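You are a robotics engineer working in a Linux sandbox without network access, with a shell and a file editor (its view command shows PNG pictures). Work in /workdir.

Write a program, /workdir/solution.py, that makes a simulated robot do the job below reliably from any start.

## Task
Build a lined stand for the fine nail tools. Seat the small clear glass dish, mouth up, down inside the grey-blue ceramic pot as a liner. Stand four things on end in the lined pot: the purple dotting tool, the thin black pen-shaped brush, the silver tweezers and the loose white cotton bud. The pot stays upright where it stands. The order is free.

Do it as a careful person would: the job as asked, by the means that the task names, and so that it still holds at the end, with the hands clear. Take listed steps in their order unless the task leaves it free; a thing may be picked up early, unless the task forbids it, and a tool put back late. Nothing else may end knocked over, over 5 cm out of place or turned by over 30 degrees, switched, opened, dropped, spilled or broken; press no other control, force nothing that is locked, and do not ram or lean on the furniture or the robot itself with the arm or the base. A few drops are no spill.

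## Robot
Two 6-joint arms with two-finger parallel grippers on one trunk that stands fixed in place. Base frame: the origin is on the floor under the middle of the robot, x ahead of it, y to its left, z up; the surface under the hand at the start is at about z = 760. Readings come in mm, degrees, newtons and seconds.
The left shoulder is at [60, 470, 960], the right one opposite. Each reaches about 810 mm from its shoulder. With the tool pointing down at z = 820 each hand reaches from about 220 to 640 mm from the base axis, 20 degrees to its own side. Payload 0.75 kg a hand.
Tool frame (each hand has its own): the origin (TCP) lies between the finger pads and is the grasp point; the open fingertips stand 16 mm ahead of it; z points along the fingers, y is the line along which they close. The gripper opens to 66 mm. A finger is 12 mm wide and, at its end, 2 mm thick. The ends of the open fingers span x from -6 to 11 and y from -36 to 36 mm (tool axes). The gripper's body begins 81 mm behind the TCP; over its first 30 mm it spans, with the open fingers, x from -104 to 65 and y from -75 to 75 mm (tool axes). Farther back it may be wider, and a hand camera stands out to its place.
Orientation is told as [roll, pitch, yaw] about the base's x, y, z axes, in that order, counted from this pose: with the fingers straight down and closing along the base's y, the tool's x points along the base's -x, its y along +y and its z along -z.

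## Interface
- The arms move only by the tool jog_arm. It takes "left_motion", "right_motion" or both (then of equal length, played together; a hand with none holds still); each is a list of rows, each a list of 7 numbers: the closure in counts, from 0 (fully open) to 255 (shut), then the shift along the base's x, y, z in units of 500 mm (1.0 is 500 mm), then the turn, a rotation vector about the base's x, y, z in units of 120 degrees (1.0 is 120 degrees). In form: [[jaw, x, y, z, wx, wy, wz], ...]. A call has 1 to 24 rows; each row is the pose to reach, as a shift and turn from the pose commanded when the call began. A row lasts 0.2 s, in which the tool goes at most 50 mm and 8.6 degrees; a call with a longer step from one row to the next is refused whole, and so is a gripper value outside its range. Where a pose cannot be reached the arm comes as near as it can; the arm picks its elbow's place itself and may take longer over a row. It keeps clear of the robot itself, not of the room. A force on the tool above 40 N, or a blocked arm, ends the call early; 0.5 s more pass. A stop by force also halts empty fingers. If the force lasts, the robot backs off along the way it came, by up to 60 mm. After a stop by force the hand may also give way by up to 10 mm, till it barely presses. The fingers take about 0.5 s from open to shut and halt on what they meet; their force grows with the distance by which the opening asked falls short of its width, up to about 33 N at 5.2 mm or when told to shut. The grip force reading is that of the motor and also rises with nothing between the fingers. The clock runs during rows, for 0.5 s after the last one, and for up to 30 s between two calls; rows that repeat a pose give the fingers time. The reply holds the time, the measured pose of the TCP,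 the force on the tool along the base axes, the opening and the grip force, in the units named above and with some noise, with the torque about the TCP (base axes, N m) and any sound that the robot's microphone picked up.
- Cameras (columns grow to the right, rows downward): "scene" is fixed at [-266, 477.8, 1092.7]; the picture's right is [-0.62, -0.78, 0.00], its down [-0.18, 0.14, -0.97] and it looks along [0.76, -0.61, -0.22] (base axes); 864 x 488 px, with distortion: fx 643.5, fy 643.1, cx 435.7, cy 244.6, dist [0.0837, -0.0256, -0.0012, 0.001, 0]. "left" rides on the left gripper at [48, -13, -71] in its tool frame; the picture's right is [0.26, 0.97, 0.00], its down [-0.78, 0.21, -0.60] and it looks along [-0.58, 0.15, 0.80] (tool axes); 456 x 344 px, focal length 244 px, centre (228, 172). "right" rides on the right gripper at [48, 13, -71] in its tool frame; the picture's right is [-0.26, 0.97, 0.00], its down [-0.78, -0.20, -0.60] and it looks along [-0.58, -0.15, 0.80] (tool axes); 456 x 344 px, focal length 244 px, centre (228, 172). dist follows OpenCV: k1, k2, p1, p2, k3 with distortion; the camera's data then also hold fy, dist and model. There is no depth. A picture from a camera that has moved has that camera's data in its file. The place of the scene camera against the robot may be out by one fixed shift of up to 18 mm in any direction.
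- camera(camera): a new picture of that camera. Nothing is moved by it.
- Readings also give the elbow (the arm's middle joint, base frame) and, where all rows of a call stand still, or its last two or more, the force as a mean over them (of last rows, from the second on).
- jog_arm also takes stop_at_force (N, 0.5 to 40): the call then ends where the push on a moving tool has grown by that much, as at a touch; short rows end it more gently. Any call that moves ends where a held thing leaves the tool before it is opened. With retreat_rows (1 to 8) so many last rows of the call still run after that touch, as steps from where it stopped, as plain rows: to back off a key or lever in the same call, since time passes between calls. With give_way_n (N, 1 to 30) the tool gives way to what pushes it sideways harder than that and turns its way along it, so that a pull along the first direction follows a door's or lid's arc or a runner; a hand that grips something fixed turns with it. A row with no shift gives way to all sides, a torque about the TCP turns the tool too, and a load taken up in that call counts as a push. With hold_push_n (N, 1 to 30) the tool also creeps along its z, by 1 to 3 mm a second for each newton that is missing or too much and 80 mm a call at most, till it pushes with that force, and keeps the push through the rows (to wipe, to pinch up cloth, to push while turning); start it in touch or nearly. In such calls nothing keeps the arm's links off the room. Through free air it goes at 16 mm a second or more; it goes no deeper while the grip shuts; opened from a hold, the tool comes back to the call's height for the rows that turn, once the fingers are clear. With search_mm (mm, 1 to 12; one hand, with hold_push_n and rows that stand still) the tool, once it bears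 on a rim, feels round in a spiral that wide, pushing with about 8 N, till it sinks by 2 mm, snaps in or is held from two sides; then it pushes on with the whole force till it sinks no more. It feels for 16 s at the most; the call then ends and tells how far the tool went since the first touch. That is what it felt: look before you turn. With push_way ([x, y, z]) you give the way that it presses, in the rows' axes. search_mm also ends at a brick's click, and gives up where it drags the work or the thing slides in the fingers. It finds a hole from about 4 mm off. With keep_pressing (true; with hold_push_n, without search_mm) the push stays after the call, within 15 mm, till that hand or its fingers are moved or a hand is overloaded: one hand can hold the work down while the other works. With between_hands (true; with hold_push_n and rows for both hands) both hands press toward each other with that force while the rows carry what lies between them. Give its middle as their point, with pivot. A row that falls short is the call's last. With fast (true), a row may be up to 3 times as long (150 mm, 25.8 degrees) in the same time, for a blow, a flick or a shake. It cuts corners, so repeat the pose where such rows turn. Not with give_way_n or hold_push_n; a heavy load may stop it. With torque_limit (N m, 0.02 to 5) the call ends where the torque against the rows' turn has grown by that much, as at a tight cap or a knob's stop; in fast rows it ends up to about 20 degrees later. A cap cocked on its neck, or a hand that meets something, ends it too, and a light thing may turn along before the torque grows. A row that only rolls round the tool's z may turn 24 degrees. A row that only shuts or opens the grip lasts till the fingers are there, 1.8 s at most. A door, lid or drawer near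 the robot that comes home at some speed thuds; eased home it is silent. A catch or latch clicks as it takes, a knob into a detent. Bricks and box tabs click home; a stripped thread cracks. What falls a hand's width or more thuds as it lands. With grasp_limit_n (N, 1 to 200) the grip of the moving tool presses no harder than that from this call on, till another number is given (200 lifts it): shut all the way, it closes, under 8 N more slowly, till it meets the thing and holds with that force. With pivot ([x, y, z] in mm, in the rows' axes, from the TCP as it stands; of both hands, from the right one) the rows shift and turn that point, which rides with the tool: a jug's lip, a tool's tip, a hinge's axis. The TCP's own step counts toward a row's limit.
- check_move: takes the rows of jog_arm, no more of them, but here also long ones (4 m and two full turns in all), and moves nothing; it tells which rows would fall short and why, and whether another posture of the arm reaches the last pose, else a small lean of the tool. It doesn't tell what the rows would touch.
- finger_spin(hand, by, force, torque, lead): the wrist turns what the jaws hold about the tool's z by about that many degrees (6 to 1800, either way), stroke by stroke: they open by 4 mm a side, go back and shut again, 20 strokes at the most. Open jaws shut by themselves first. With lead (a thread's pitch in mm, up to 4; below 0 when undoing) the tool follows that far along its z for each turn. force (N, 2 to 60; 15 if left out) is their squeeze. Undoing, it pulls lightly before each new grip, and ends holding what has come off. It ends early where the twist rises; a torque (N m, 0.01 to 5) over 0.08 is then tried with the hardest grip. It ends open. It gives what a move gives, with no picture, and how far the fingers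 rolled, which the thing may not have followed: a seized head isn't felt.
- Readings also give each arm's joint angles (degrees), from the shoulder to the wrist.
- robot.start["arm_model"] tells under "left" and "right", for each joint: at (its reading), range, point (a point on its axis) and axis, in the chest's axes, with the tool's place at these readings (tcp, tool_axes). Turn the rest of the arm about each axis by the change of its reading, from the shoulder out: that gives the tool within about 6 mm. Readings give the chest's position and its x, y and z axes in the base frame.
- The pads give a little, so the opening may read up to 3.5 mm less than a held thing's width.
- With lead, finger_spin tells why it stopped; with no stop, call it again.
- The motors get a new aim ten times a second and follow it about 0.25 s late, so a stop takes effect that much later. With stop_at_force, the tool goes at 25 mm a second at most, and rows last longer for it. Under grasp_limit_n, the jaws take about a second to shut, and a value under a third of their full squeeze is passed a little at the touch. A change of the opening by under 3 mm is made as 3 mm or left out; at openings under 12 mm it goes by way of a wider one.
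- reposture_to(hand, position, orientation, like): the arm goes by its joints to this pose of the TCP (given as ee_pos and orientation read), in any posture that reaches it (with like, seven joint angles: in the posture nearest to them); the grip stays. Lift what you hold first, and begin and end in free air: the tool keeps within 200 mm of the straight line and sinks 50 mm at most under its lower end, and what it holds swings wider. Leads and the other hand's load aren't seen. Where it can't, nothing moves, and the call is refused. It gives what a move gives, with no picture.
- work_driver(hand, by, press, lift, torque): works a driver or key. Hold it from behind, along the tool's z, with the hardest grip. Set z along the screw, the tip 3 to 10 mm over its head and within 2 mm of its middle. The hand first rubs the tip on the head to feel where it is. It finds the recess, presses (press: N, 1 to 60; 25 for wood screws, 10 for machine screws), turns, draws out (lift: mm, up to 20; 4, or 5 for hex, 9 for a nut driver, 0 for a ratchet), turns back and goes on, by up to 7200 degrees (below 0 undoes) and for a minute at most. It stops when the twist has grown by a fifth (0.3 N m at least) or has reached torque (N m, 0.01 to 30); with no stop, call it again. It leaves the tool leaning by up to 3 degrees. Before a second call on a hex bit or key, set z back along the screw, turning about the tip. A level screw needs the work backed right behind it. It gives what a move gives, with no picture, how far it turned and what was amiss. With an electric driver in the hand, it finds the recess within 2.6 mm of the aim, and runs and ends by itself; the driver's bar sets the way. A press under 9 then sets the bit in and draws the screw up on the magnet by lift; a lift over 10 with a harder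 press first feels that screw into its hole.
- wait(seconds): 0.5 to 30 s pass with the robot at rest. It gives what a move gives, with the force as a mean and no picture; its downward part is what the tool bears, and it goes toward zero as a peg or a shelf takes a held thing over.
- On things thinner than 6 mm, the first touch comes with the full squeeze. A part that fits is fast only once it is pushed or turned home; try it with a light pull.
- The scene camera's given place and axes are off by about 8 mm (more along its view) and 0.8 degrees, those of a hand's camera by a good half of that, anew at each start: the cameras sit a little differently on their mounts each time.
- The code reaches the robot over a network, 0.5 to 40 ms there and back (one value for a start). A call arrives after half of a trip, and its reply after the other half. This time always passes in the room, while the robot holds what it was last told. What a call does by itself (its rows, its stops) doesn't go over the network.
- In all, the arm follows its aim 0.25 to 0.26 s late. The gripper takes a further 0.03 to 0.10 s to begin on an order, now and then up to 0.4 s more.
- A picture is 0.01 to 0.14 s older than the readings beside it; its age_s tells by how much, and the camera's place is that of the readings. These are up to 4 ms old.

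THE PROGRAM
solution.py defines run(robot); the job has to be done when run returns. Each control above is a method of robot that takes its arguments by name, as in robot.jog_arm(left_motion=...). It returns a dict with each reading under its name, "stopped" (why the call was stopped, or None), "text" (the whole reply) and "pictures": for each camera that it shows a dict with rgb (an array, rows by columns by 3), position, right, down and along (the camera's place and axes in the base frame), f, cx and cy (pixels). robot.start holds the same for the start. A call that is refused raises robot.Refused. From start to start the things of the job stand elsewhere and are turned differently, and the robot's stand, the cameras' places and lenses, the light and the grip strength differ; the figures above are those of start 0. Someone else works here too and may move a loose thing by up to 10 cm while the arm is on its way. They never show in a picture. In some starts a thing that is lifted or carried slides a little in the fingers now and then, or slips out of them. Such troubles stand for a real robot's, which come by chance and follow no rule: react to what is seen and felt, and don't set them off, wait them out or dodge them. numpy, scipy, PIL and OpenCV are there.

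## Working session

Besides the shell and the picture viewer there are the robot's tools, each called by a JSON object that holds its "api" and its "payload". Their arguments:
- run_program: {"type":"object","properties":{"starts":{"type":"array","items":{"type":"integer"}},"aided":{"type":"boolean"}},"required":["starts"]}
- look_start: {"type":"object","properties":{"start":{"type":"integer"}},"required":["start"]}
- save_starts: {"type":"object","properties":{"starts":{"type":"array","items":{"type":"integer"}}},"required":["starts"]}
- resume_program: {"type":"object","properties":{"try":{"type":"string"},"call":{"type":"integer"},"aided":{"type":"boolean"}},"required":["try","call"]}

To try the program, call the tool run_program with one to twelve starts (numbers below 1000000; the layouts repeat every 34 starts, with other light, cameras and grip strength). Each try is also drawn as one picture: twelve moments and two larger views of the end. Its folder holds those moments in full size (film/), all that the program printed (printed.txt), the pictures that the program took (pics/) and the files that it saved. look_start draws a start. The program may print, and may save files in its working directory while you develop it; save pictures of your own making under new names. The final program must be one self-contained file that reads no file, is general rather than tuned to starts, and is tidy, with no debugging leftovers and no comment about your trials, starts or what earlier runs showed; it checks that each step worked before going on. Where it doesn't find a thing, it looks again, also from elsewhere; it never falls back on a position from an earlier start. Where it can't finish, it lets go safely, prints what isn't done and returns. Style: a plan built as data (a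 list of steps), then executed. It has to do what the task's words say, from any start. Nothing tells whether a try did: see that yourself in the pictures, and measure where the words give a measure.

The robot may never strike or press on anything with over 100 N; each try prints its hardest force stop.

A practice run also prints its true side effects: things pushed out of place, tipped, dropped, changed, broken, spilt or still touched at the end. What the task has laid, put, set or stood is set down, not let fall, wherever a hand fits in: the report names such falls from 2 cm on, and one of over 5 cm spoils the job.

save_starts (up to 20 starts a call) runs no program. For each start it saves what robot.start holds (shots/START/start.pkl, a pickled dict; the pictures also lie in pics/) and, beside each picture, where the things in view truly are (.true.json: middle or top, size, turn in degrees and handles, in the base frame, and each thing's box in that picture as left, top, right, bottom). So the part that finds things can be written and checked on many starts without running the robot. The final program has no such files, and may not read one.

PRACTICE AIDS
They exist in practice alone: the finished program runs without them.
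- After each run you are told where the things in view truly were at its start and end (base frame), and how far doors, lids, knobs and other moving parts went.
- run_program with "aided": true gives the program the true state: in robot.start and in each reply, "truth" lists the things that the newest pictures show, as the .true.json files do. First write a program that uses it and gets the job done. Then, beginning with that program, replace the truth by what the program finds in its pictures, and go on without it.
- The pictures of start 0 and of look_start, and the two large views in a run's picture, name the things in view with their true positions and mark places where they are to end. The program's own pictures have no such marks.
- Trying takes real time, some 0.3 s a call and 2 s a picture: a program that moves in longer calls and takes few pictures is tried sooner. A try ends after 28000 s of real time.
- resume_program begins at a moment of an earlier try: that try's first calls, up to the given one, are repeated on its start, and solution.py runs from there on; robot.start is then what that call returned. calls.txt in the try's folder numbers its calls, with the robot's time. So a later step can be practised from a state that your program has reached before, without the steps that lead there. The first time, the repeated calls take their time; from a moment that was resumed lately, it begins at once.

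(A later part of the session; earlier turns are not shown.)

```bash
cd /workdir && ls && ls dev src && wc -l src/*.py && cat dev/build.sh && cat src/a_geometry.py
```

```text
dev
pics
runs
shots
solution.py
src
start0
dev:
ba.py
ba_004_start3.pkl
ba_004_start6.pkl
ba_004_start7.pkl
base.py
bot2.py
build.sh
c1.png
c2.png
c_br.png
c_bud.png
c_dish.png
c_dot.png
c_pot.png
c_tw.png
chk1.py
chk2.py
chk3.py
chk4.py
chk5.py
chk6.py
chk7.py
chk8.py
cl.py
cm.py
crops.py
dd.py
df.py
dishfit.py
drop.py
ed.py
fitq.py
fm.py
fp.py
fr.py
fs.py
fs2.py
ft.py
ft2.py
ft3.py
hm.py
hv.py
kin.py
li.py
load.py
m0.png
m1.png
mask.py
ml.py
mont.py
mp.py
plans.py
pnp0.py
pr.py
rec.py
resume.py
sm.py
sr.py
t1.py
t2.py
tab.py
tl.py
tw.pkl
tw.py
tw2.py
v.png
v0.png
v1.png
v2.png

src:
a_geometry.py
b_arm.py
c_calib.py
d_find.py
e_dish.py
e_plan.py
e_watch.py
f_job.py
  203 src/a_geometry.py
  230 src/b_arm.py
   95 src/c_calib.py
  239 src/d_find.py
   59 src/e_dish.py
  371 src/e_plan.py
   57 src/e_watch.py
  397 src/f_job.py
 1651 total
cd /workdir && cat src/a_geometry.py src/b_arm.py src/c_calib.py src/d_find.py src/e_*.py src/f_job.py dev/rec.py > solution.py && python3 -c "import solution"
import collections
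import contextlib
import functools
import itertools
from dataclasses import dataclass

import cv2
import numpy as np
from scipy import ndimage
from scipy.optimize import minimize
from scipy.spatial.distance import cdist
from scipy.spatial.transform import Rotation

# ------------------------------------------------------------------------------------------
# Dimensions (mm and degrees).  The "hand frame" has the tool's axes and its origin in the
# middle of the fingertips' ends.
# ------------------------------------------------------------------------------------------
TABLE = 760.0
MAT = TABLE + 1.0
FULL_OPENING = 66.0
TIP_WIDTH = 11.0
TIP_IN_TOOL = np.array([2.5, 0.0, 16.0])
DOWN = np.diag([-1.0, 1.0, -1.0])  # tool axes at orientation [0, 0, 0]
UP = np.array([0.0, 0.0, 1.0])
# Sections of a finger: distance behind the tip, from x, to x, inner y, outer y.
FINGER = np.array([[0, -5.5, 5.5, 0, 1.2], [50, -23.5, 18, 2, 23.5], [70, -30, 29, 4, 28],
                   [97, -30, 29, 4, 29]])
# Boxes round the rest of the hand: x, y and z ranges.
HAND_BOXES = [((-32, 24), (-76, 76), (-128, -96)), ((-108, -55), (-24, 24), (-150, -104)),
              ((30, 64), (-26, 26), (-128, -92)), ((-45, 40), (-45, 45), (-235, -128))]


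class Trouble(Exception):
    """A step did not work; the text says why."""


class FellShort(Trouble):
    """An arm gave up a move part of the way."""


def unit(v):
    return np.asarray(v, float) / np.linalg.norm(v)


def turn(vector):
    """The rotation matrix of a rotation vector in degrees."""
    return cv2.Rodrigues(np.radians(np.asarray(vector, float)))[0]


def turn_vector(matrix):
    return Rotation.from_matrix(matrix).as_rotvec(degrees=True)


def about_x(angle):
    return turn([angle, 0, 0])


def about_y(angle):
    return turn([0, angle, 0])


def about_z(angle):
    return turn([0, 0, angle])


def heading(angle):
    return np.array([np.cos(np.radians(angle)), np.sin(np.radians(angle)), 0.0])


def bearing(vector):
    return np.degrees(np.arctan2(vector[1], vector[0]))


def at_height(point, z):
    return np.array([point[0], point[1], z], float)


def hand_axes(yaw, pitch=0.0, roll=0.0):
    """Fingers down, camera on the side opposite to `yaw`; a positive pitch lifts the camera."""
    return about_z(yaw) @ DOWN @ about_x(roll) @ about_y(pitch)


def finger_points(opening, sign, step=6.0):
    """Points on the outline of one finger, in the hand frame."""
    back = np.r_[np.arange(0, FINGER[-1, 0], step), FINGER[:, 0]]
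    x0, x1, inner, outer = (np.interp(back, FINGER[:, 0], FINGER[:, k]) for k in range(1, 5))
    return np.vstack([np.c_[x0 + (x1 - x0) * share, sign * (y + opening / 2), -back]
                      for share in np.linspace(0, 1, 5) for y in (inner, outer)])


def finger_parts(tip, axes, opening):
    """Both fingers in the room, as convex bodies."""
    fingers = [finger_points(opening, sign) for sign in (1, -1)]
    return [tip + points[way * (points[:, 2] + FINGER[1, 0]) >= 0] @ axes.T for points in fingers for way in (1, -1)]


@functools.lru_cache(maxsize=64)
def hand_points(opening):
    """Points on the whole hand, in the hand frame."""
    body = [point for box in HAND_BOXES for point in
            itertools.product(*(np.linspace(low, high, int((high - low) / 25) + 2) for low, high in box))]
    return np.vstack([finger_points(opening, 1), finger_points(opening, -1), body])


def circle(middle, radius, z):
    return np.array([at_height(middle, z) + radius * heading(angle) for angle in range(0, 360, 15)])


# ------------------------------------------------------------------------------------------
# An arm's kinematics
# ------------------------------------------------------------------------------------------
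class Chain:
    """A six-joint arm as its motors read it, and the correction that gives its true pose.

    The correction holds joint offsets (6), the base's shift (3) and turn (3), and the
    camera's shift (3) and turn (3) on its mount.
    """
    SPREAD = np.r_[1.5, 1.2, 1.2, 3, 2.5, 3, 8, 8, 6, [0.3] * 3, [5] * 3, [0.5] * 3]
    LINK_TO_TOOL = np.array([[0.0, 0, 1], [0, 1, 0], [-1, 0, 0]])

    def __init__(self, model, chest):
        _, shoulder, _, elbow, _, wrist, _ = np.array(model["point"])
        self.side = np.sign(model["axis"][0][2])
        self.shoulder = shoulder + chest
        self.upper = np.linalg.norm(elbow - shoulder)
        self.fore = np.linalg.norm(wrist - elbow)
        self.hand = np.linalg.norm(model["tcp"] - wrist)
        slope = np.degrees(np.arcsin((elbow - shoulder)[2] / self.upper))
        lean = (90 - slope) * np.sign((elbow - shoulder)[:2] @ (wrist - shoulder)[:2])
        self.kink = lean - model["at"][1]
        self.limits = np.delete(model["range"], 2, 0)
        self.correction = np.zeros(len(self.SPREAD))
        self.mount = None            # the camera's place and axes in the tool frame
        self.tip_in_camera = None

    def forward(self, q):
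        waist = about_z(self.side * q[0])
        fore = waist @ about_y(q[1] + q[2] - 90)
        axes = (fore @ about_x(self.side * q[3]) @ about_y(q[4]) @ about_x(self.side * q[5])
                @ self.LINK_TO_TOOL)
        upper = waist @ about_y(q[1] + self.kink - 90)
        return (self.shoulder + upper[:, 0] * self.upper + fore[:, 0] * self.fore
                + axes[:, 2] * self.hand), axes

    def inverse(self, position, axes):
        """Joint angles for a tool pose; the arm is left stretched where it is too short."""
        wrist = position - axes[:, 2] * self.hand - self.shoulder
        span = np.linalg.norm(wrist)
        bend = [np.degrees(np.arccos(np.clip((a * a + span * span - b * b) / (2 * a * span), -1, 1)))
                for a, b in ((self.upper, self.fore), (self.fore, self.upper))]
        shoulder = 90 - self.kink - np.degrees(np.arcsin(wrist[2] / span)) - bend[0]
        elbow = sum(bend) + self.kink
        rest = ((about_z(bearing(wrist)) @ about_y(shoulder + elbow - 90)).T @ axes
                @ self.LINK_TO_TOOL.T)
        roll, pitch, spin = np.degrees([np.arctan2(rest[1, 0], -rest[2, 0]),
                                        np.arccos(np.clip(rest[0, 0], -1, 1)),
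                                        np.arctan2(rest[0, 1], rest[0, 2])])
        return np.array([self.side * bearing(wrist), shoulder, elbow, self.side * roll, pitch,
                         self.side * spin])

    def true_tool(self, q, correction):
        position, axes = self.forward(q + correction[:6])
        base = turn(correction[9:12])
        return self.shoulder + correction[6:9] + base @ (position - self.shoulder), base @ axes

    def true_mount(self, correction):
        return self.mount[0] + correction[12:15], turn(correction[15:18]) @ self.mount[1]

    def camera(self, q, correction=None):
        correction = self.correction if correction is None else correction
        position, axes = self.true_tool(q, correction)
        place, view_axes = self.true_mount(correction)
        return position + axes @ place, axes @ view_axes

    def tip_offset(self):
        if self.tip_in_camera is None:
            return TIP_IN_TOOL
        place, view_axes = self.true_mount(self.correction)
        return place + view_axes @ self.tip_in_camera

    def pose(self, q):
        """The true hand frame at these joint readings."""
        position, axes = self.true_tool(q, self.correction)
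        return position + axes @ self.tip_offset(), axes

    def solve(self, tip, axes):
        """The joint readings at which the hand frame truly has this pose."""
        base = turn(self.correction[9:12])
        position = tip - axes @ self.tip_offset() - self.correction[6:9] - self.shoulder
        return self.inverse(self.shoulder + base.T @ position, base.T @ axes) - self.correction[:6]

    def ease(self, q):
        """How many degrees a posture keeps from limits, a stretched arm and a straight wrist."""
        return min((q - self.limits[:, 0]).min() - 4, (self.limits[:, 1] - q).min() - 4,
                   (q[2] - self.kink - 16) / 1.5, q[4] - 16)

    def outline(self, q):
        """Points on the open hand and round the forearm."""
        tip, axes = self.pose(q)
        wrist = tip - axes[:, 2] * (self.hand + TIP_IN_TOOL[2])
        elbow = self.shoulder + (about_z(self.side * q[0]) @ about_y(q[1] + self.kink - 90))[:, 0] * self.upper
        forearm = np.linspace(wrist, elbow, 8)[:, None] + 40 * np.vstack([np.eye(3), -np.eye(3)])
        return np.vstack([tip + hand_points(FULL_OPENING)[::3] @ axes.T, *forearm])
```

```bash
cd /workdir && cat src/b_arm.py
```

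```text
# ------------------------------------------------------------------------------------------
# Pictures
# ------------------------------------------------------------------------------------------
class View:
    """A hand camera's picture, placed by the arm's latest correction."""

    def __init__(self, chain, picture, opening):
        self.chain, self.rgb, self.opening = chain, np.asarray(picture["rgb"]), opening
        self.shade = np.log(self.rgb.mean(axis=2, dtype=np.float32) + 8)
        self.focal = picture["f"]
        self.centre = np.array([picture["cx"], picture["cy"]]) - 0.5
        axes = np.c_[picture["right"], picture["down"], picture["along"]] @ chain.mount[1].T
        self.q = chain.inverse(picture["position"] - axes @ chain.mount[0], axes)
        self.place()

    def place(self):
        self.origin, self.axes = self.chain.camera(self.q)
        self.free = np.pad(np.ones(np.subtract(self.shade.shape, 4), np.uint8), 2)
        if self.chain.tip_in_camera is not None:
            self.free = self.without(finger_parts(*self.chain.pose(self.q), self.opening))

    def without(self, bodies):
        """The free pixels that none of these convex bodies covers."""
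        free = self.free.copy()
        for points in bodies:
            points = points[(points - self.origin) @ self.axes[:, 2] > 8]
            if len(points) > 2:
                hull = cv2.convexHull(np.round(self.project(points)).astype(np.int32))
                cv2.fillConvexPoly(free, hull, 0)
                cv2.polylines(free, [hull], True, 0, 6)
        return free

    def project(self, points):
        local = (points - self.origin) @ self.axes
        return self.centre + self.focal * local[..., :2] / np.maximum(local[..., 2:], 1.0)

    def rays(self, pixels):
        flat = (np.asarray(pixels, float) - self.centre) / self.focal
        return np.concatenate([flat, np.ones_like(flat[..., :1])], -1)

    def sample(self, image, points, interpolation=cv2.INTER_LINEAR):
        """The image's values at a two-dimensional array of points in the room."""
        pixels = self.project(points).astype(np.float32)
        return cv2.remap(image, pixels[..., 0], pixels[..., 1], interpolation,
                         borderMode=cv2.BORDER_REPLICATE)

    def shows(self, points, hidden=()):
        return self.sample(self.without(hidden), points, cv2.INTER_NEAREST) > 0

    def weight(self, points, hidden=()):
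        """How well the picture shows these points of a level plane: about 1 from 250 mm above."""
        offset = (points - self.origin).astype(np.float32)
        square = np.sum(offset ** 2, axis=-1)
        return self.shows(points, hidden) * np.minimum((250 * offset[..., 2] / square) ** 2, 2)


# ------------------------------------------------------------------------------------------
# Moving an arm
# ------------------------------------------------------------------------------------------
class Arm:
    """Moves one arm in terms of its true hand frame, allowing for sag and friction."""
    PLAY = np.array([0.1, 1.55, 0.7, 0.1, 0.0, 0.0])  # lost motion of a joint that turns back
    STIFFNESS = 13.0                                  # newtons at the hand per degree at the shoulder
    STILL = np.array([0.06, 0.07, 0.09, 0.25, 0.2, 0.5])

    def __init__(self, robot, name, reply):
        self.robot, self.name = robot, name
        self.reply = reply               # the latest readings, shared by both arms
        self.chain = Chain(robot.start["arm_model"][name], robot.start["chest position"])
        self.jaw = 0.0
        self.load = np.zeros((0, 3))     # points of what is held, in the hand frame
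        self.forget_command()

    def forget_command(self):
        self.command = self.q
        self.way = np.zeros(6)

    def read_pose(self):
        angles = self.reply[self.name + "_orientation"]
        return (np.array(self.reply[self.name + "_ee_pos"]),
                Rotation.from_euler("xyz", angles, degrees=True).as_matrix() @ DOWN)

    @property
    def q(self):
        return self.chain.inverse(*self.read_pose())

    @property
    def pose(self):
        return self.chain.pose(self.q)

    @property
    def opening(self):
        return self.reply[self.name + "_grip_width"]

    @property
    def push(self):
        return self.reply[self.name + "_ft_force"][2]

    def look(self):
        picture = self.robot.camera(camera=self.name)["pictures"][self.name]
        if self.chain.mount is None:
            position, axes = self.read_pose()
            view_axes = np.c_[picture["right"], picture["down"], picture["along"]]
            self.chain.mount = (axes.T @ (picture["position"] - position),
                                Rotation.from_matrix(axes.T @ view_axes).as_matrix())
        return View(self.chain, picture, self.opening)

    def is_stretched(self, q):
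        """Whether the elbow is so straight that its friction reads as a large force when it bends."""
        return q[2] - self.chain.kink < 32

    def send(self, commands):
        """Plays joint commands as rows of jog_arm."""
        poses = [self.chain.forward(self.command)]
        steps = []
        for start, end in zip([self.command] + commands, commands):
            goal = self.chain.forward(end)
            count = int(max(np.linalg.norm(goal[0] - poses[-1][0]) / 46,
                            np.linalg.norm(turn_vector(goal[1] @ poses[-1][1].T)) / 8.0,
                            (end[2] - start[2]) / 1.2 * self.is_stretched(start))) + 1
            for k in range(1, count + 1):
                steps.append(start + (end - start) * k / count)
                poses.append(self.chain.forward(steps[-1]))
        for first in range(0, len(steps), 20):
            position, axes = poses[first]
            rows = [[float(v) for v in (self.jaw, *((p - position) / 500), *(turn_vector(a @ axes.T) / 120))]
                    for p, a in poses[first + 1:first + 21]]
            lag = self.command - self.q
            self.reply.update(self.robot.jog_arm(**{self.name + "_motion": rows}))
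            self.command = steps[first + len(rows) - 1]
            if self.reply["stopped"]:
                self.forget_command()
                by_friction = "force" in self.reply["stopped"] and self.is_stretched(self.q)
                raise (FellShort if by_friction else Trouble)(f"the {self.name} arm was stopped: {self.reply['stopped']}")
            if "as far as the arm can" in self.reply["text"] or np.abs(self.command - self.q - lag).max() > 9:
                self.command = self.q + lag
                raise FellShort(f"the {self.name} arm fell short of its aim")

    def follow(self, path):
        """Goes through these joint readings, leading each joint by its present lag."""
        previous = self.q
        lead = self.command - previous
        commands = []
        for q in path:
            moving = np.abs(q - previous) > self.STILL
            way = np.where(moving, np.sign(q - previous), self.way)
            lead = lead + (way - self.way) * self.PLAY / 2
            previous = np.where(moving, q, previous)
            self.way = way
            commands.append(previous + lead)
        self.send(commands + commands[-1:])

    def straight(self, start, tip, axes, step):
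        """Joint readings along a straight line from a pose."""
        swing = turn_vector(axes @ start[1].T)
        count = int(max(np.linalg.norm(tip - start[0]) / step, np.linalg.norm(swing) / 5)) + 1
        return [self.chain.solve(start[0] + (tip - start[0]) * k / count, turn(swing * k / count) @ start[1])
                for k in range(1, count + 1)]

    def slide(self, tip, axes, step=15.0):
        try:
            self.follow(self.straight(self.pose, tip, axes, step))
        except FellShort:
            self.follow(self.straight(self.pose, tip, axes, step / 3))

    def lower(self, tip, axes, stages):
        """Comes straight down by these heights over the pose; each makes up for the last one's error."""
        for height in (*stages, 0):
            self.slide(tip + height * UP, axes, step=5.0)

    def settle(self, tip, axes):
        """Makes up for what a descent has left over, unless it is blocked; tells whether it is down."""
        for _ in range(2):
            error = self.pose[0] - tip
            if (error[2] > 1.8 or np.linalg.norm(error[:2]) > 2.2) and self.push < 10:
                self.slide(tip, axes)
        return self.pose[0][2] < tip[2] + 5

    def touch_down(self, tip, axes):
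        """Comes down until the hand or its load rests on the table, then eases off."""
        self.lower(tip - 2.5 * UP, axes, (18, 9))
        self.send([self.command + self.q - self.chain.solve(tip - 2.5 * UP, axes)])
        if self.push > 7:
            self.send([self.command - [0, min(self.push - 5, 8) / self.STIFFNESS, 0, 0, 0, 0]])

    def lowest(self, q):
        tip, axes = self.chain.pose(q)
        return tip[2] + (np.vstack([hand_points(round(self.opening)), self.load]) @ axes[2]).min()

    def raised(self, q, height):
        """The posture lifted at the shoulder, if need be, until all is above this height."""
        q = q.copy()
        while self.lowest(q) < height:
            q[1] -= 0.3
        return q

    def way_up(self, q, height):
        """Postures straight up from this one, to that height or as far as the arm reaches."""
        tip, axes = self.chain.pose(q)
        rise = max(height - self.lowest(q), 0.0)
        path = self.straight((tip, axes), tip + rise * UP, axes, 25.0)
        return [q] + list(itertools.takewhile(lambda p: self.chain.ease(p) > -2, path))

    def way_over(self, goal, height):
        """Postures up from here, over everything lower than `height`, and down to the goal."""
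        up, down = self.way_up(self.q, height), self.way_up(goal, height)[::-1]
        change = down[0] - up[-1]
        count = int(max(np.abs(change[:3]).max() / 4, np.linalg.norm(change[3:]) / 7)) + 1
        return up[1:] + [self.raised(up[-1] + change * k / count, height) for k in range(count + 1)] + down

    def travel(self, tip, axes, height):
        goal = self.chain.solve(np.asarray(tip, float), axes)
        for _ in range(4 if self.chain.ease(goal) > -4 else 0):
            with contextlib.suppress(FellShort):
                return self.follow(self.way_over(goal, height))
        raise Trouble(f"the {self.name} hand cannot reach {np.round(tip)}")

    @property
    def rest_pose(self):
        return self.chain.shoulder + [240, self.chain.side * 60, 60], DOWN

    def grip(self, opening):
        jaw = float(np.clip(255 * (1 - opening / FULL_OPENING), 0, 255))
        if jaw != self.jaw:
            self.jaw = jaw
            self.send([self.command] * 3)

    def look_still(self):
        self.send([self.command])
        return self.look()
```

```bash
cd /workdir && cat src/e_plan.py
```

```text
# ------------------------------------------------------------------------------------------
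# What is known of the table, and which poses suit it
# ------------------------------------------------------------------------------------------
RIM = TABLE + POT.height
POT_FLOOR = TABLE + 6.0
LINER_FLOOR = POT_FLOOR + 6.5
CLUTTER_HEIGHT = TABLE + 72.0      # of the tallest things beside the work strip
WALL_SLOPE = 8.0                   # of the dish
DISH_FOOT = 17.0                   # radius
PINCH_DEPTH = 9.0
LEAN = 10.0                        # of a rod when it is let go, away from the robot
HOVER = RIM + 18.0
HARDEST = 55.0                     # the highest cost of a pose at the pot that is still taken


def dish_outline():
    return np.vstack([circle([0, 0], DISH.radius, DISH.height), circle([0, 0], DISH_FOOT, 0)])


def vessel_points(vessel, middle):
    return np.vstack([circle(middle, vessel.radius, middle[2] + way * vessel.height / 2) for way in (-1, 1)])


def thing_points(thing, spot):
    return vessel_points(thing, spot.middle) if isinstance(thing, Vessel) else rod_line(thing, spot)


def is_there(thing, spot, view):
    if thing is DISH:
        seen = find_vessel(DISH, [view], around(spot, 8))
        return seen.score >= 0.8 * DISH.least_score and np.linalg.norm(seen.middle - spot.middle) < 4
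    return rod_presence(thing, spot, view) > 0.45


class Table:
    """Where the things lie, which of them are in the pot, and what else is in the way."""

    def __init__(self):
        self.spots = {}
        self.wanted = [DISH, *RODS]     # what is not yet known to be in the pot
        self.inside = []                # what was let go in it
        self.tries = collections.Counter()   # how often a hand has gone down to each thing
        self.moves = collections.Counter()   # how often each thing was put down again
        self.liner_offset = np.zeros(3)
        self.mapped = False
        self.front = None                    # the x of the table's edge
        self.ignored = None                  # a map of where no rod is looked for
        self.to_clutter = None               # a map of the distance to other things

    @property
    def pot(self):
        return self.spots[POT].middle

    @property
    def standing(self):
        return [thing for thing in self.inside if thing in RODS]

    @property
    def pot_top(self):
        return max([RIM] + [LINER_FLOOR + rod.length for rod in self.standing])

    @property
    def height(self):
        """The level above which an arm may travel freely."""
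        return 20 + max(CLUTTER_HEIGHT, self.pot_top)

    def hidden(self):
        """The pot and what stands in it, which cover a part of the table in any picture."""
        spread = (self.pot_top - RIM) / 2
        top = circle(self.pot + [spread / 2, 0, 0], POT.radius + spread / 2, self.pot_top)
        return [np.vstack([vessel_points(POT, self.pot), top])]

    def read(self, views):
        """Notes afresh where everything is, from pictures of the whole table."""
        pot = find_vessel(POT, views, WORK_AREA)
        note("pot", pot.middle, pot.score)
        if pot.score < POT.least_score:
            raise Trouble("the pot was not found")
        self.spots = {POT: pot}
        if DISH in self.wanted:
            dish = find_vessel(DISH, views, WORK_AREA, self.hidden(), self.pot)
            note("glass dish", dish.middle, dish.score)
            if dish.score >= DISH.least_score:
                self.spots[DISH] = dish
        contrast = contrast_map(views, WORK_AREA, self.hidden())
        if not self.mapped:
            self.front = front_edge(views)
        contrast[:, np.arange(*WORK_AREA[:, 0]) < self.front + 5] = 0
        if not self.mapped:
            self.ignored = patterned(contrast)
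        contrast[self.ignored > 0] = 0
        for rod in RODS:
            if rod in self.wanted:
                spot = match_rod(rod, contrast, WORK_AREA[0])
                note(rod.name, spot.middle, spot.score)
                if spot.score >= rod.least_score:
                    self.spots[rod] = spot
                    blank(contrast, rod, spot, WORK_AREA[0])
        if not self.mapped:
            self.map_clutter(busy(contrast))

    def map_clutter(self, marks):
        """Notes what else is on the table; once all of the job's things are known, the rest is ignored."""
        for vessel in {POT, DISH} & set(self.spots):
            cv2.circle(marks, np.round(self.spots[vessel].middle[:2] - WORK_AREA[0]).astype(int).tolist(),
                       int(vessel.radius + 15), 0, -1)
        self.to_clutter = cv2.distanceTransform(1 - (marks | self.ignored), cv2.DIST_L2, 5)
        self.mapped = set(self.wanted) <= set(self.spots)
        if self.mapped:
            self.ignored |= cv2.dilate(cv2.morphologyEx(marks, cv2.MORPH_OPEN, np.ones((5, 5))), np.ones((13, 13)))

    def refine(self, thing, view, believed):
        """Where one picture from close by shows the thing, if that is about where it is believed to be."""
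        if thing is DISH:
            seen = find_vessel(DISH, [view], around(believed, 10), self.hidden(), self.pot)
            seen.angle, least = believed.angle, 0.3
        else:
            area, least = around(believed, 90), 0.56
            contrast = contrast_map([view], area, self.hidden())
            contrast[look_up(self.ignored, WORK_AREA[0], plane_grid(*area, TABLE), 0) > 0] = 0
            for other in set(RODS) & set(self.spots) - {thing}:
                blank(contrast, other, self.spots[other], area[0])
            seen = match_rod(thing, contrast, area[0])
            if not thing.point and heading(seen.angle) @ heading(believed.angle) < 0:
                seen.angle += 180
        note("seen", seen.score, seen.gap(believed))
        return seen if seen.score >= least and seen.gap(believed) < 8 else None

    def crowding(self, points, skip=None):
        """A cost that grows as these points come near to anything but `skip`."""
        def gap(sideways, top):
            above = points[:, 2] - top
            return (np.hypot(np.maximum(sideways, 0), np.maximum(above, 0)) + np.clip(np.maximum(sideways, above), -4, 0)).min()

        cost = 0.4 * max(10 - gap(look_up(self.to_clutter, WORK_AREA[0], points), CLUTTER_HEIGHT), 0)
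        for thing, spot in self.spots.items():
            if thing is skip:
                continue
            if isinstance(thing, Vessel):
                sideways = np.linalg.norm(points[:, :2] - spot.middle[:2], axis=1) - thing.radius
                cost += 0.4 * max(9 - gap(sideways, TABLE + thing.height), 0) ** 2
            else:
                sideways = cdist(points[:, :2], rod_line(thing, spot, 40)[:, :2]).min(axis=1)
                cost += 0.6 * max(5 - gap(sideways - thing.thickness / 2, TABLE + thing.thickness), 0) ** 2
        return cost + self.crowding_of_pot(points)

    def crowding_of_pot(self, points):
        """The same for the rods that stand in the pot, and for the robot's own stand."""
        tops = [self.pot + (LINER_FLOOR - self.pot[2]) * UP + rod.length * about_y(26) @ UP
                for rod in self.standing]
        stems = [np.linspace(at_height(self.pot + [23, 0, 0], RIM), top, 8) for top in tops]
        cost = 0.5 * max(25 - cdist(points, np.vstack(stems)).min(), 0) if stems else 0.0
        return cost + 50 * np.any((points[:, 0] < 205) & (points[:, 2] < 845))


@dataclass
class Grasp:
    """A hand's pose on a thing that lies at the origin with its head along x."""
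    thing: object
    arm: Arm
    tip: np.ndarray
    axes: np.ndarray
    opening: float
    cost: float

    def pose(self, spot):
        swing = about_z(spot.angle)
        return at_height(spot.middle, TABLE) + swing @ self.tip, swing @ self.axes

    def in_hand(self, points):
        return (points - self.tip) @ self.axes


def strain(arm, poses):
    """A cost for poses near the arm's limits; infinite where one is out of reach."""
    ease = min(arm.chain.ease(arm.chain.solve(*pose)) for pose in poses)
    return np.inf if ease < 0 else 0.04 * max(14 - ease, 0) ** 2


def dish_grasps(arm):
    """Pinches of the wall, with the pads along its slope."""
    for side, pitch, yaw in itertools.product((1, -1), (0, 10, -10, 20, -20), range(0, 360, 15)):
        wall = (DISH.radius + DISH.bore) / 2 - PINCH_DEPTH * np.tan(np.radians(WALL_SLOPE))
        tip = at_height(wall * heading(yaw + 90 * side), DISH.height - PINCH_DEPTH)
        yield Grasp(DISH, arm, tip, hand_axes(yaw, pitch, side * WALL_SLOPE), 16.0, 0.5 * abs(pitch))


def rod_grasps(rod, arm):
    """Grips across the rod at table level, with the camera toward the end that goes down."""
    pitches = (12, 6, 18, 0) if rod is BUD else (20, 12, 4, 28)
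    for (rank, hold), (order, pitch), roll, slack, yaw in itertools.product(
            enumerate(rod.holds), enumerate(pitches), (0, 10, -10, 20, -20), (14, 8), (0, 180)):
        axes, opening = hand_axes(yaw, pitch, roll), rod.thickness + slack
        lift = -(hand_points(opening) @ axes[2]).min()
        cost = 1.5 * rank + order + abs(roll) * (0.3 if rod.point else 1.5) + 2 * (slack < 10)
        if yaw and rod is not BUD:
            cost += 100 if rod.point else 5
        yield Grasp(rod, arm, at_height((hold - rod.length / 2) * heading(yaw), lift), axes, opening, cost)


def dish_release(grasp, tilt, swing):
    """The deepest pose, from the middle of the pot's rim, of a dish that leans by the pot's wall."""
    raised = heading(bearing(grasp.tip) + swing)
    frame = turn(tilt * np.cross(raised, UP))
    low_rim = frame @ (at_height(-DISH.radius * raised, DISH.height) - grasp.tip)
    tip, axes = at_height((2 - POT.bore) * raised - low_rim, 0), frame @ grasp.axes
    fingers = tip + np.vstack([finger_points(9, sign, 2.0) for sign in (1, -1)]) @ axes.T
    depth = min(fingers[np.linalg.norm(fingers[:, :2], axis=1) > POT.bore - 1.5, 2].min(),
                RIM - POT_FLOOR - 4 + ((dish_outline() - grasp.tip) @ frame[2]).min())
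    return tip - depth * UP, axes


def plan_lining(grasp, table, near=None):
    """The cost of the best pose at which to let the dish go, and that pose."""
    options = [(np.inf, None)]
    for tilt in (26, 28, 30, 33, 36, 40, 45):
        tip, axes = min((dish_release(grasp, tilt, swing) for swing in range(-50, 51, 10)), key=lambda pose: pose[0][2])
        fall = RIM + tip[2] - POT_FLOOR + (grasp.in_hand(dish_outline()) @ axes[2]).min()
        for yaw in range(0, 360, 15):
            pose = at_height(table.pot, RIM) + about_z(yaw) @ tip, about_z(yaw) @ axes
            cost = strain(grasp.arm, [pose, (at_height(pose[0], RIM + 52), pose[1])])
            cost += 0 if near is None else np.linalg.norm(turn_vector(pose[1] @ near.T)) / 10
            options.append((cost + 1.3 * (tilt - 26) + 1.5 * max(fall - 7, 0), pose))
        if min(option[0] for option in options) < 1.3 * (tilt - 24):
            break
    return min(options, key=lambda option: option[0])


def plan_righting(arm, pot, foot, axis):
    """Poses by which shut fingers reach into a leaning dish and push its raised side to the wall."""
    raised = unit(at_height(-axis, 0))
    edge = (foot + DISH.height * axis - pot) @ raised + DISH.bore * axis[2]
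    start = max(edge - 9, -19)
    options = []
    for yaw in range(0, 360, 15):
        poses = [(at_height(pot + out * raised, RIM + height),
                  turn(1.3 * out * np.cross(raised, UP)) @ hand_axes(bearing(raised) + yaw))
                 for out, height in ((start, 25), (start, -28), (19, -28), (10, -22), (10, 25))]
        options.append((strain(arm, poses) + 4 * abs(np.sin(np.radians(2 * yaw))), poses))
    return min(options, key=lambda option: option[0])


@dataclass
class Held:
    """A rod in the hand frame: its foot, and the way from there to its head."""
    foot: np.ndarray
    way: np.ndarray

    @classmethod
    def by(cls, grasp):
        half = grasp.thing.length / 2 * np.sign(grasp.axes[0, 0])
        foot, head = grasp.in_hand(np.array([[half, 0, 0], [-half, 0, 0]]) + grasp.thing.thickness / 2 * UP)
        return cls(foot, unit(head - foot))

    def pose(self, foot, yaw):
        """The hand's pose that stands the rod on this point, with the fingers pointing along yaw."""
        slope = np.degrees(np.arctan2(-self.way[2], -self.way[0]))
        axes = about_y(LEAN) @ hand_axes(yaw, slope - 90)
        return foot - axes @ self.foot, axes


def standing_poses(rod, held, table, yaw):
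    """Poses on a rod's way into the pot: beside it, over it, and down in it."""
    seat = table.pot + table.liner_offset + [*rod.seat, 0]
    tip, axes = held.pose(at_height(seat, LINER_FLOOR + 7), yaw)
    fingers = tip + hand_points(20) @ axes.T
    across = np.abs(np.linalg.norm(fingers[:, :2] - table.pot[:2], axis=1) - POT.bore - 2) < 8
    tip = tip + max(RIM + 5 - fingers[across, 2].min(initial=np.inf), 0) * UP
    over = held.pose(at_height(seat, RIM + 32), yaw)[0]
    return (over - 45 * heading(yaw), axes), (over, axes), (tip, axes)


def plan_standing(arm, rod, held, table, yaws=range(-105, 106, 15)):
    """The cost of the best bearing from which to stand a rod in the pot, and that bearing."""
    options = [(np.inf, None)]
    for yaw in yaws:
        poses = standing_poses(rod, held, table, yaw)
        tip, axes = poses[-1]
        cost = strain(arm, poses + ((tip - 45 * axes[:, 2], axes),))
        if cost < np.inf:
            cost += table.crowding(tip + hand_points(20) @ axes.T, POT)
            options.append((cost + abs(yaw - 60 * arm.chain.side) / 30, yaw))
    return min(options, key=lambda option: option[0])


def plan_grasp(thing, spot, arms, table):
    """The best grasp, and whether its arm can then take the thing straight to the pot.

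    After failed tries the costs are shuffled a little, so that the same grasp is not repeated.
    """
    options = []
    failures = table.tries[thing] - table.moves[thing]
    shuffle = np.random.default_rng(table.tries[thing])
    for arm in arms:
        for grasp in dish_grasps(arm) if thing is DISH else rod_grasps(thing, arm):
            tip, axes = grasp.pose(spot)
            grasp.cost += strain(arm, [(tip, axes), (at_height(tip, HOVER), axes)])
            if grasp.cost < np.inf:
                grasp.cost += table.crowding(tip + hand_points(grasp.opening) @ axes.T, thing)
                grasp.cost += 5 * max(failures - 1, 0) * shuffle.random()
                options.append(grasp)
    best = np.inf, None, False
    onward, detour = {}, 30 * (1 + table.moves[thing])
    for grasp in sorted(options, key=lambda option: option.cost):
        if grasp.cost >= best[0]:
            break
        kind = grasp.arm, *np.round(grasp.axes[2], 2)
        if kind not in onward:
            onward[kind] = (plan_lining(grasp, table) if thing is DISH
                            else plan_standing(grasp.arm, thing, Held.by(grasp), table))[0]
        direct = onward[kind] < min(detour, HARDEST) and grasp.cost < 100
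        cost = grasp.cost + onward[kind] if direct else grasp.cost % 100 + detour
        if cost < best[0]:
            best = cost, grasp, direct
    if best[1] is None:
        raise Trouble(f"no hand can reach the {thing.name}")
    return best[1:]


def plan_put_down(grasp, arms, table):
    """A free place for what is held, if possible one from which it can be taken to the pot; or None."""
    arm, thing = grasp.arm, grasp.thing
    level = TABLE + (thing.height if thing is DISH else thing.thickness) / 2
    options = []
    for x, y, angle in itertools.product(range(300, 560, 25), range(-75, 126, 25), range(0, 360, 30)):
        spot = Spot(np.array([x, y, level]), angle, 1.0)
        tip, axes = grasp.pose(spot)
        cost = strain(arm, [(tip, axes), (at_height(tip, HOVER), axes)])
        if cost < np.inf and thing_points(thing, spot)[:, 0].min() > table.front + 35:
            room = [circle(point, 25, TABLE)[::2] for point in thing_points(thing, spot)[::5]]
            cost += table.crowding(np.vstack([*room, tip + hand_points(20) @ axes.T]))
            options.append((cost + np.hypot(x - table.front - 110, y) / 20, spot))
    options.sort(key=lambda option: option[0])
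    tried = set()
    for cost, spot in options:
        kind = (*spot.middle,) if thing is DISH else spot.angle
        if cost < options[0][0] + 12 and kind not in tried:
            tried.add(kind)
            if plan_grasp(thing, spot, arms, table)[1]:
                return spot
    return options[0][1] if options else None


def watching_pose(arm, target, yaw, slope, distance):
    """The hand's pose at which its camera looks along yaw, `slope` degrees down, at the target."""
    axes = hand_axes(yaw, slope - 66)
    camera = target - distance * about_z(yaw) @ about_y(slope)[:, 0]
    return camera - axes @ (arm.chain.mount[0] - TIP_IN_TOOL), axes


def plan_watching(arm, target, yaw, slope, nearest, table, other=None):
    """A post for one hand's camera, about as asked, clear of the other arm's outline."""
    least, best = np.inf, None
    for swing, steeper, distance in itertools.product(range(-135, 136, 15), (0, -10, 10, -20, -30, -40),
                                                      range(nearest, 420, 30)):
        cost = (swing / 25) ** 2 + (steeper / 10) ** 2 + distance / 30
        if slope + steeper < 10 or cost > least:
            continue
        pose = watching_pose(arm, target, yaw + swing, slope + steeper, distance)
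        cost += strain(arm, [pose])
        q = arm.chain.solve(*pose)
        if cost > least or cost == np.inf or arm.lowest(q) < table.height - 10:
            continue
        way = np.linspace(arm.chain.solve(*arm.rest_pose), q, 5)[2:]
        gap = np.inf if other is None else min(cdist(arm.chain.outline(step), other).min() for step in way)
        cost += max(80 - gap, 0) / 5
        if gap > 40 and cost < least:
            least, best = cost, pose
    if best is None:
        raise Trouble(f"the {arm.name} camera cannot be brought to look at {np.round(target)}")
    return best
```

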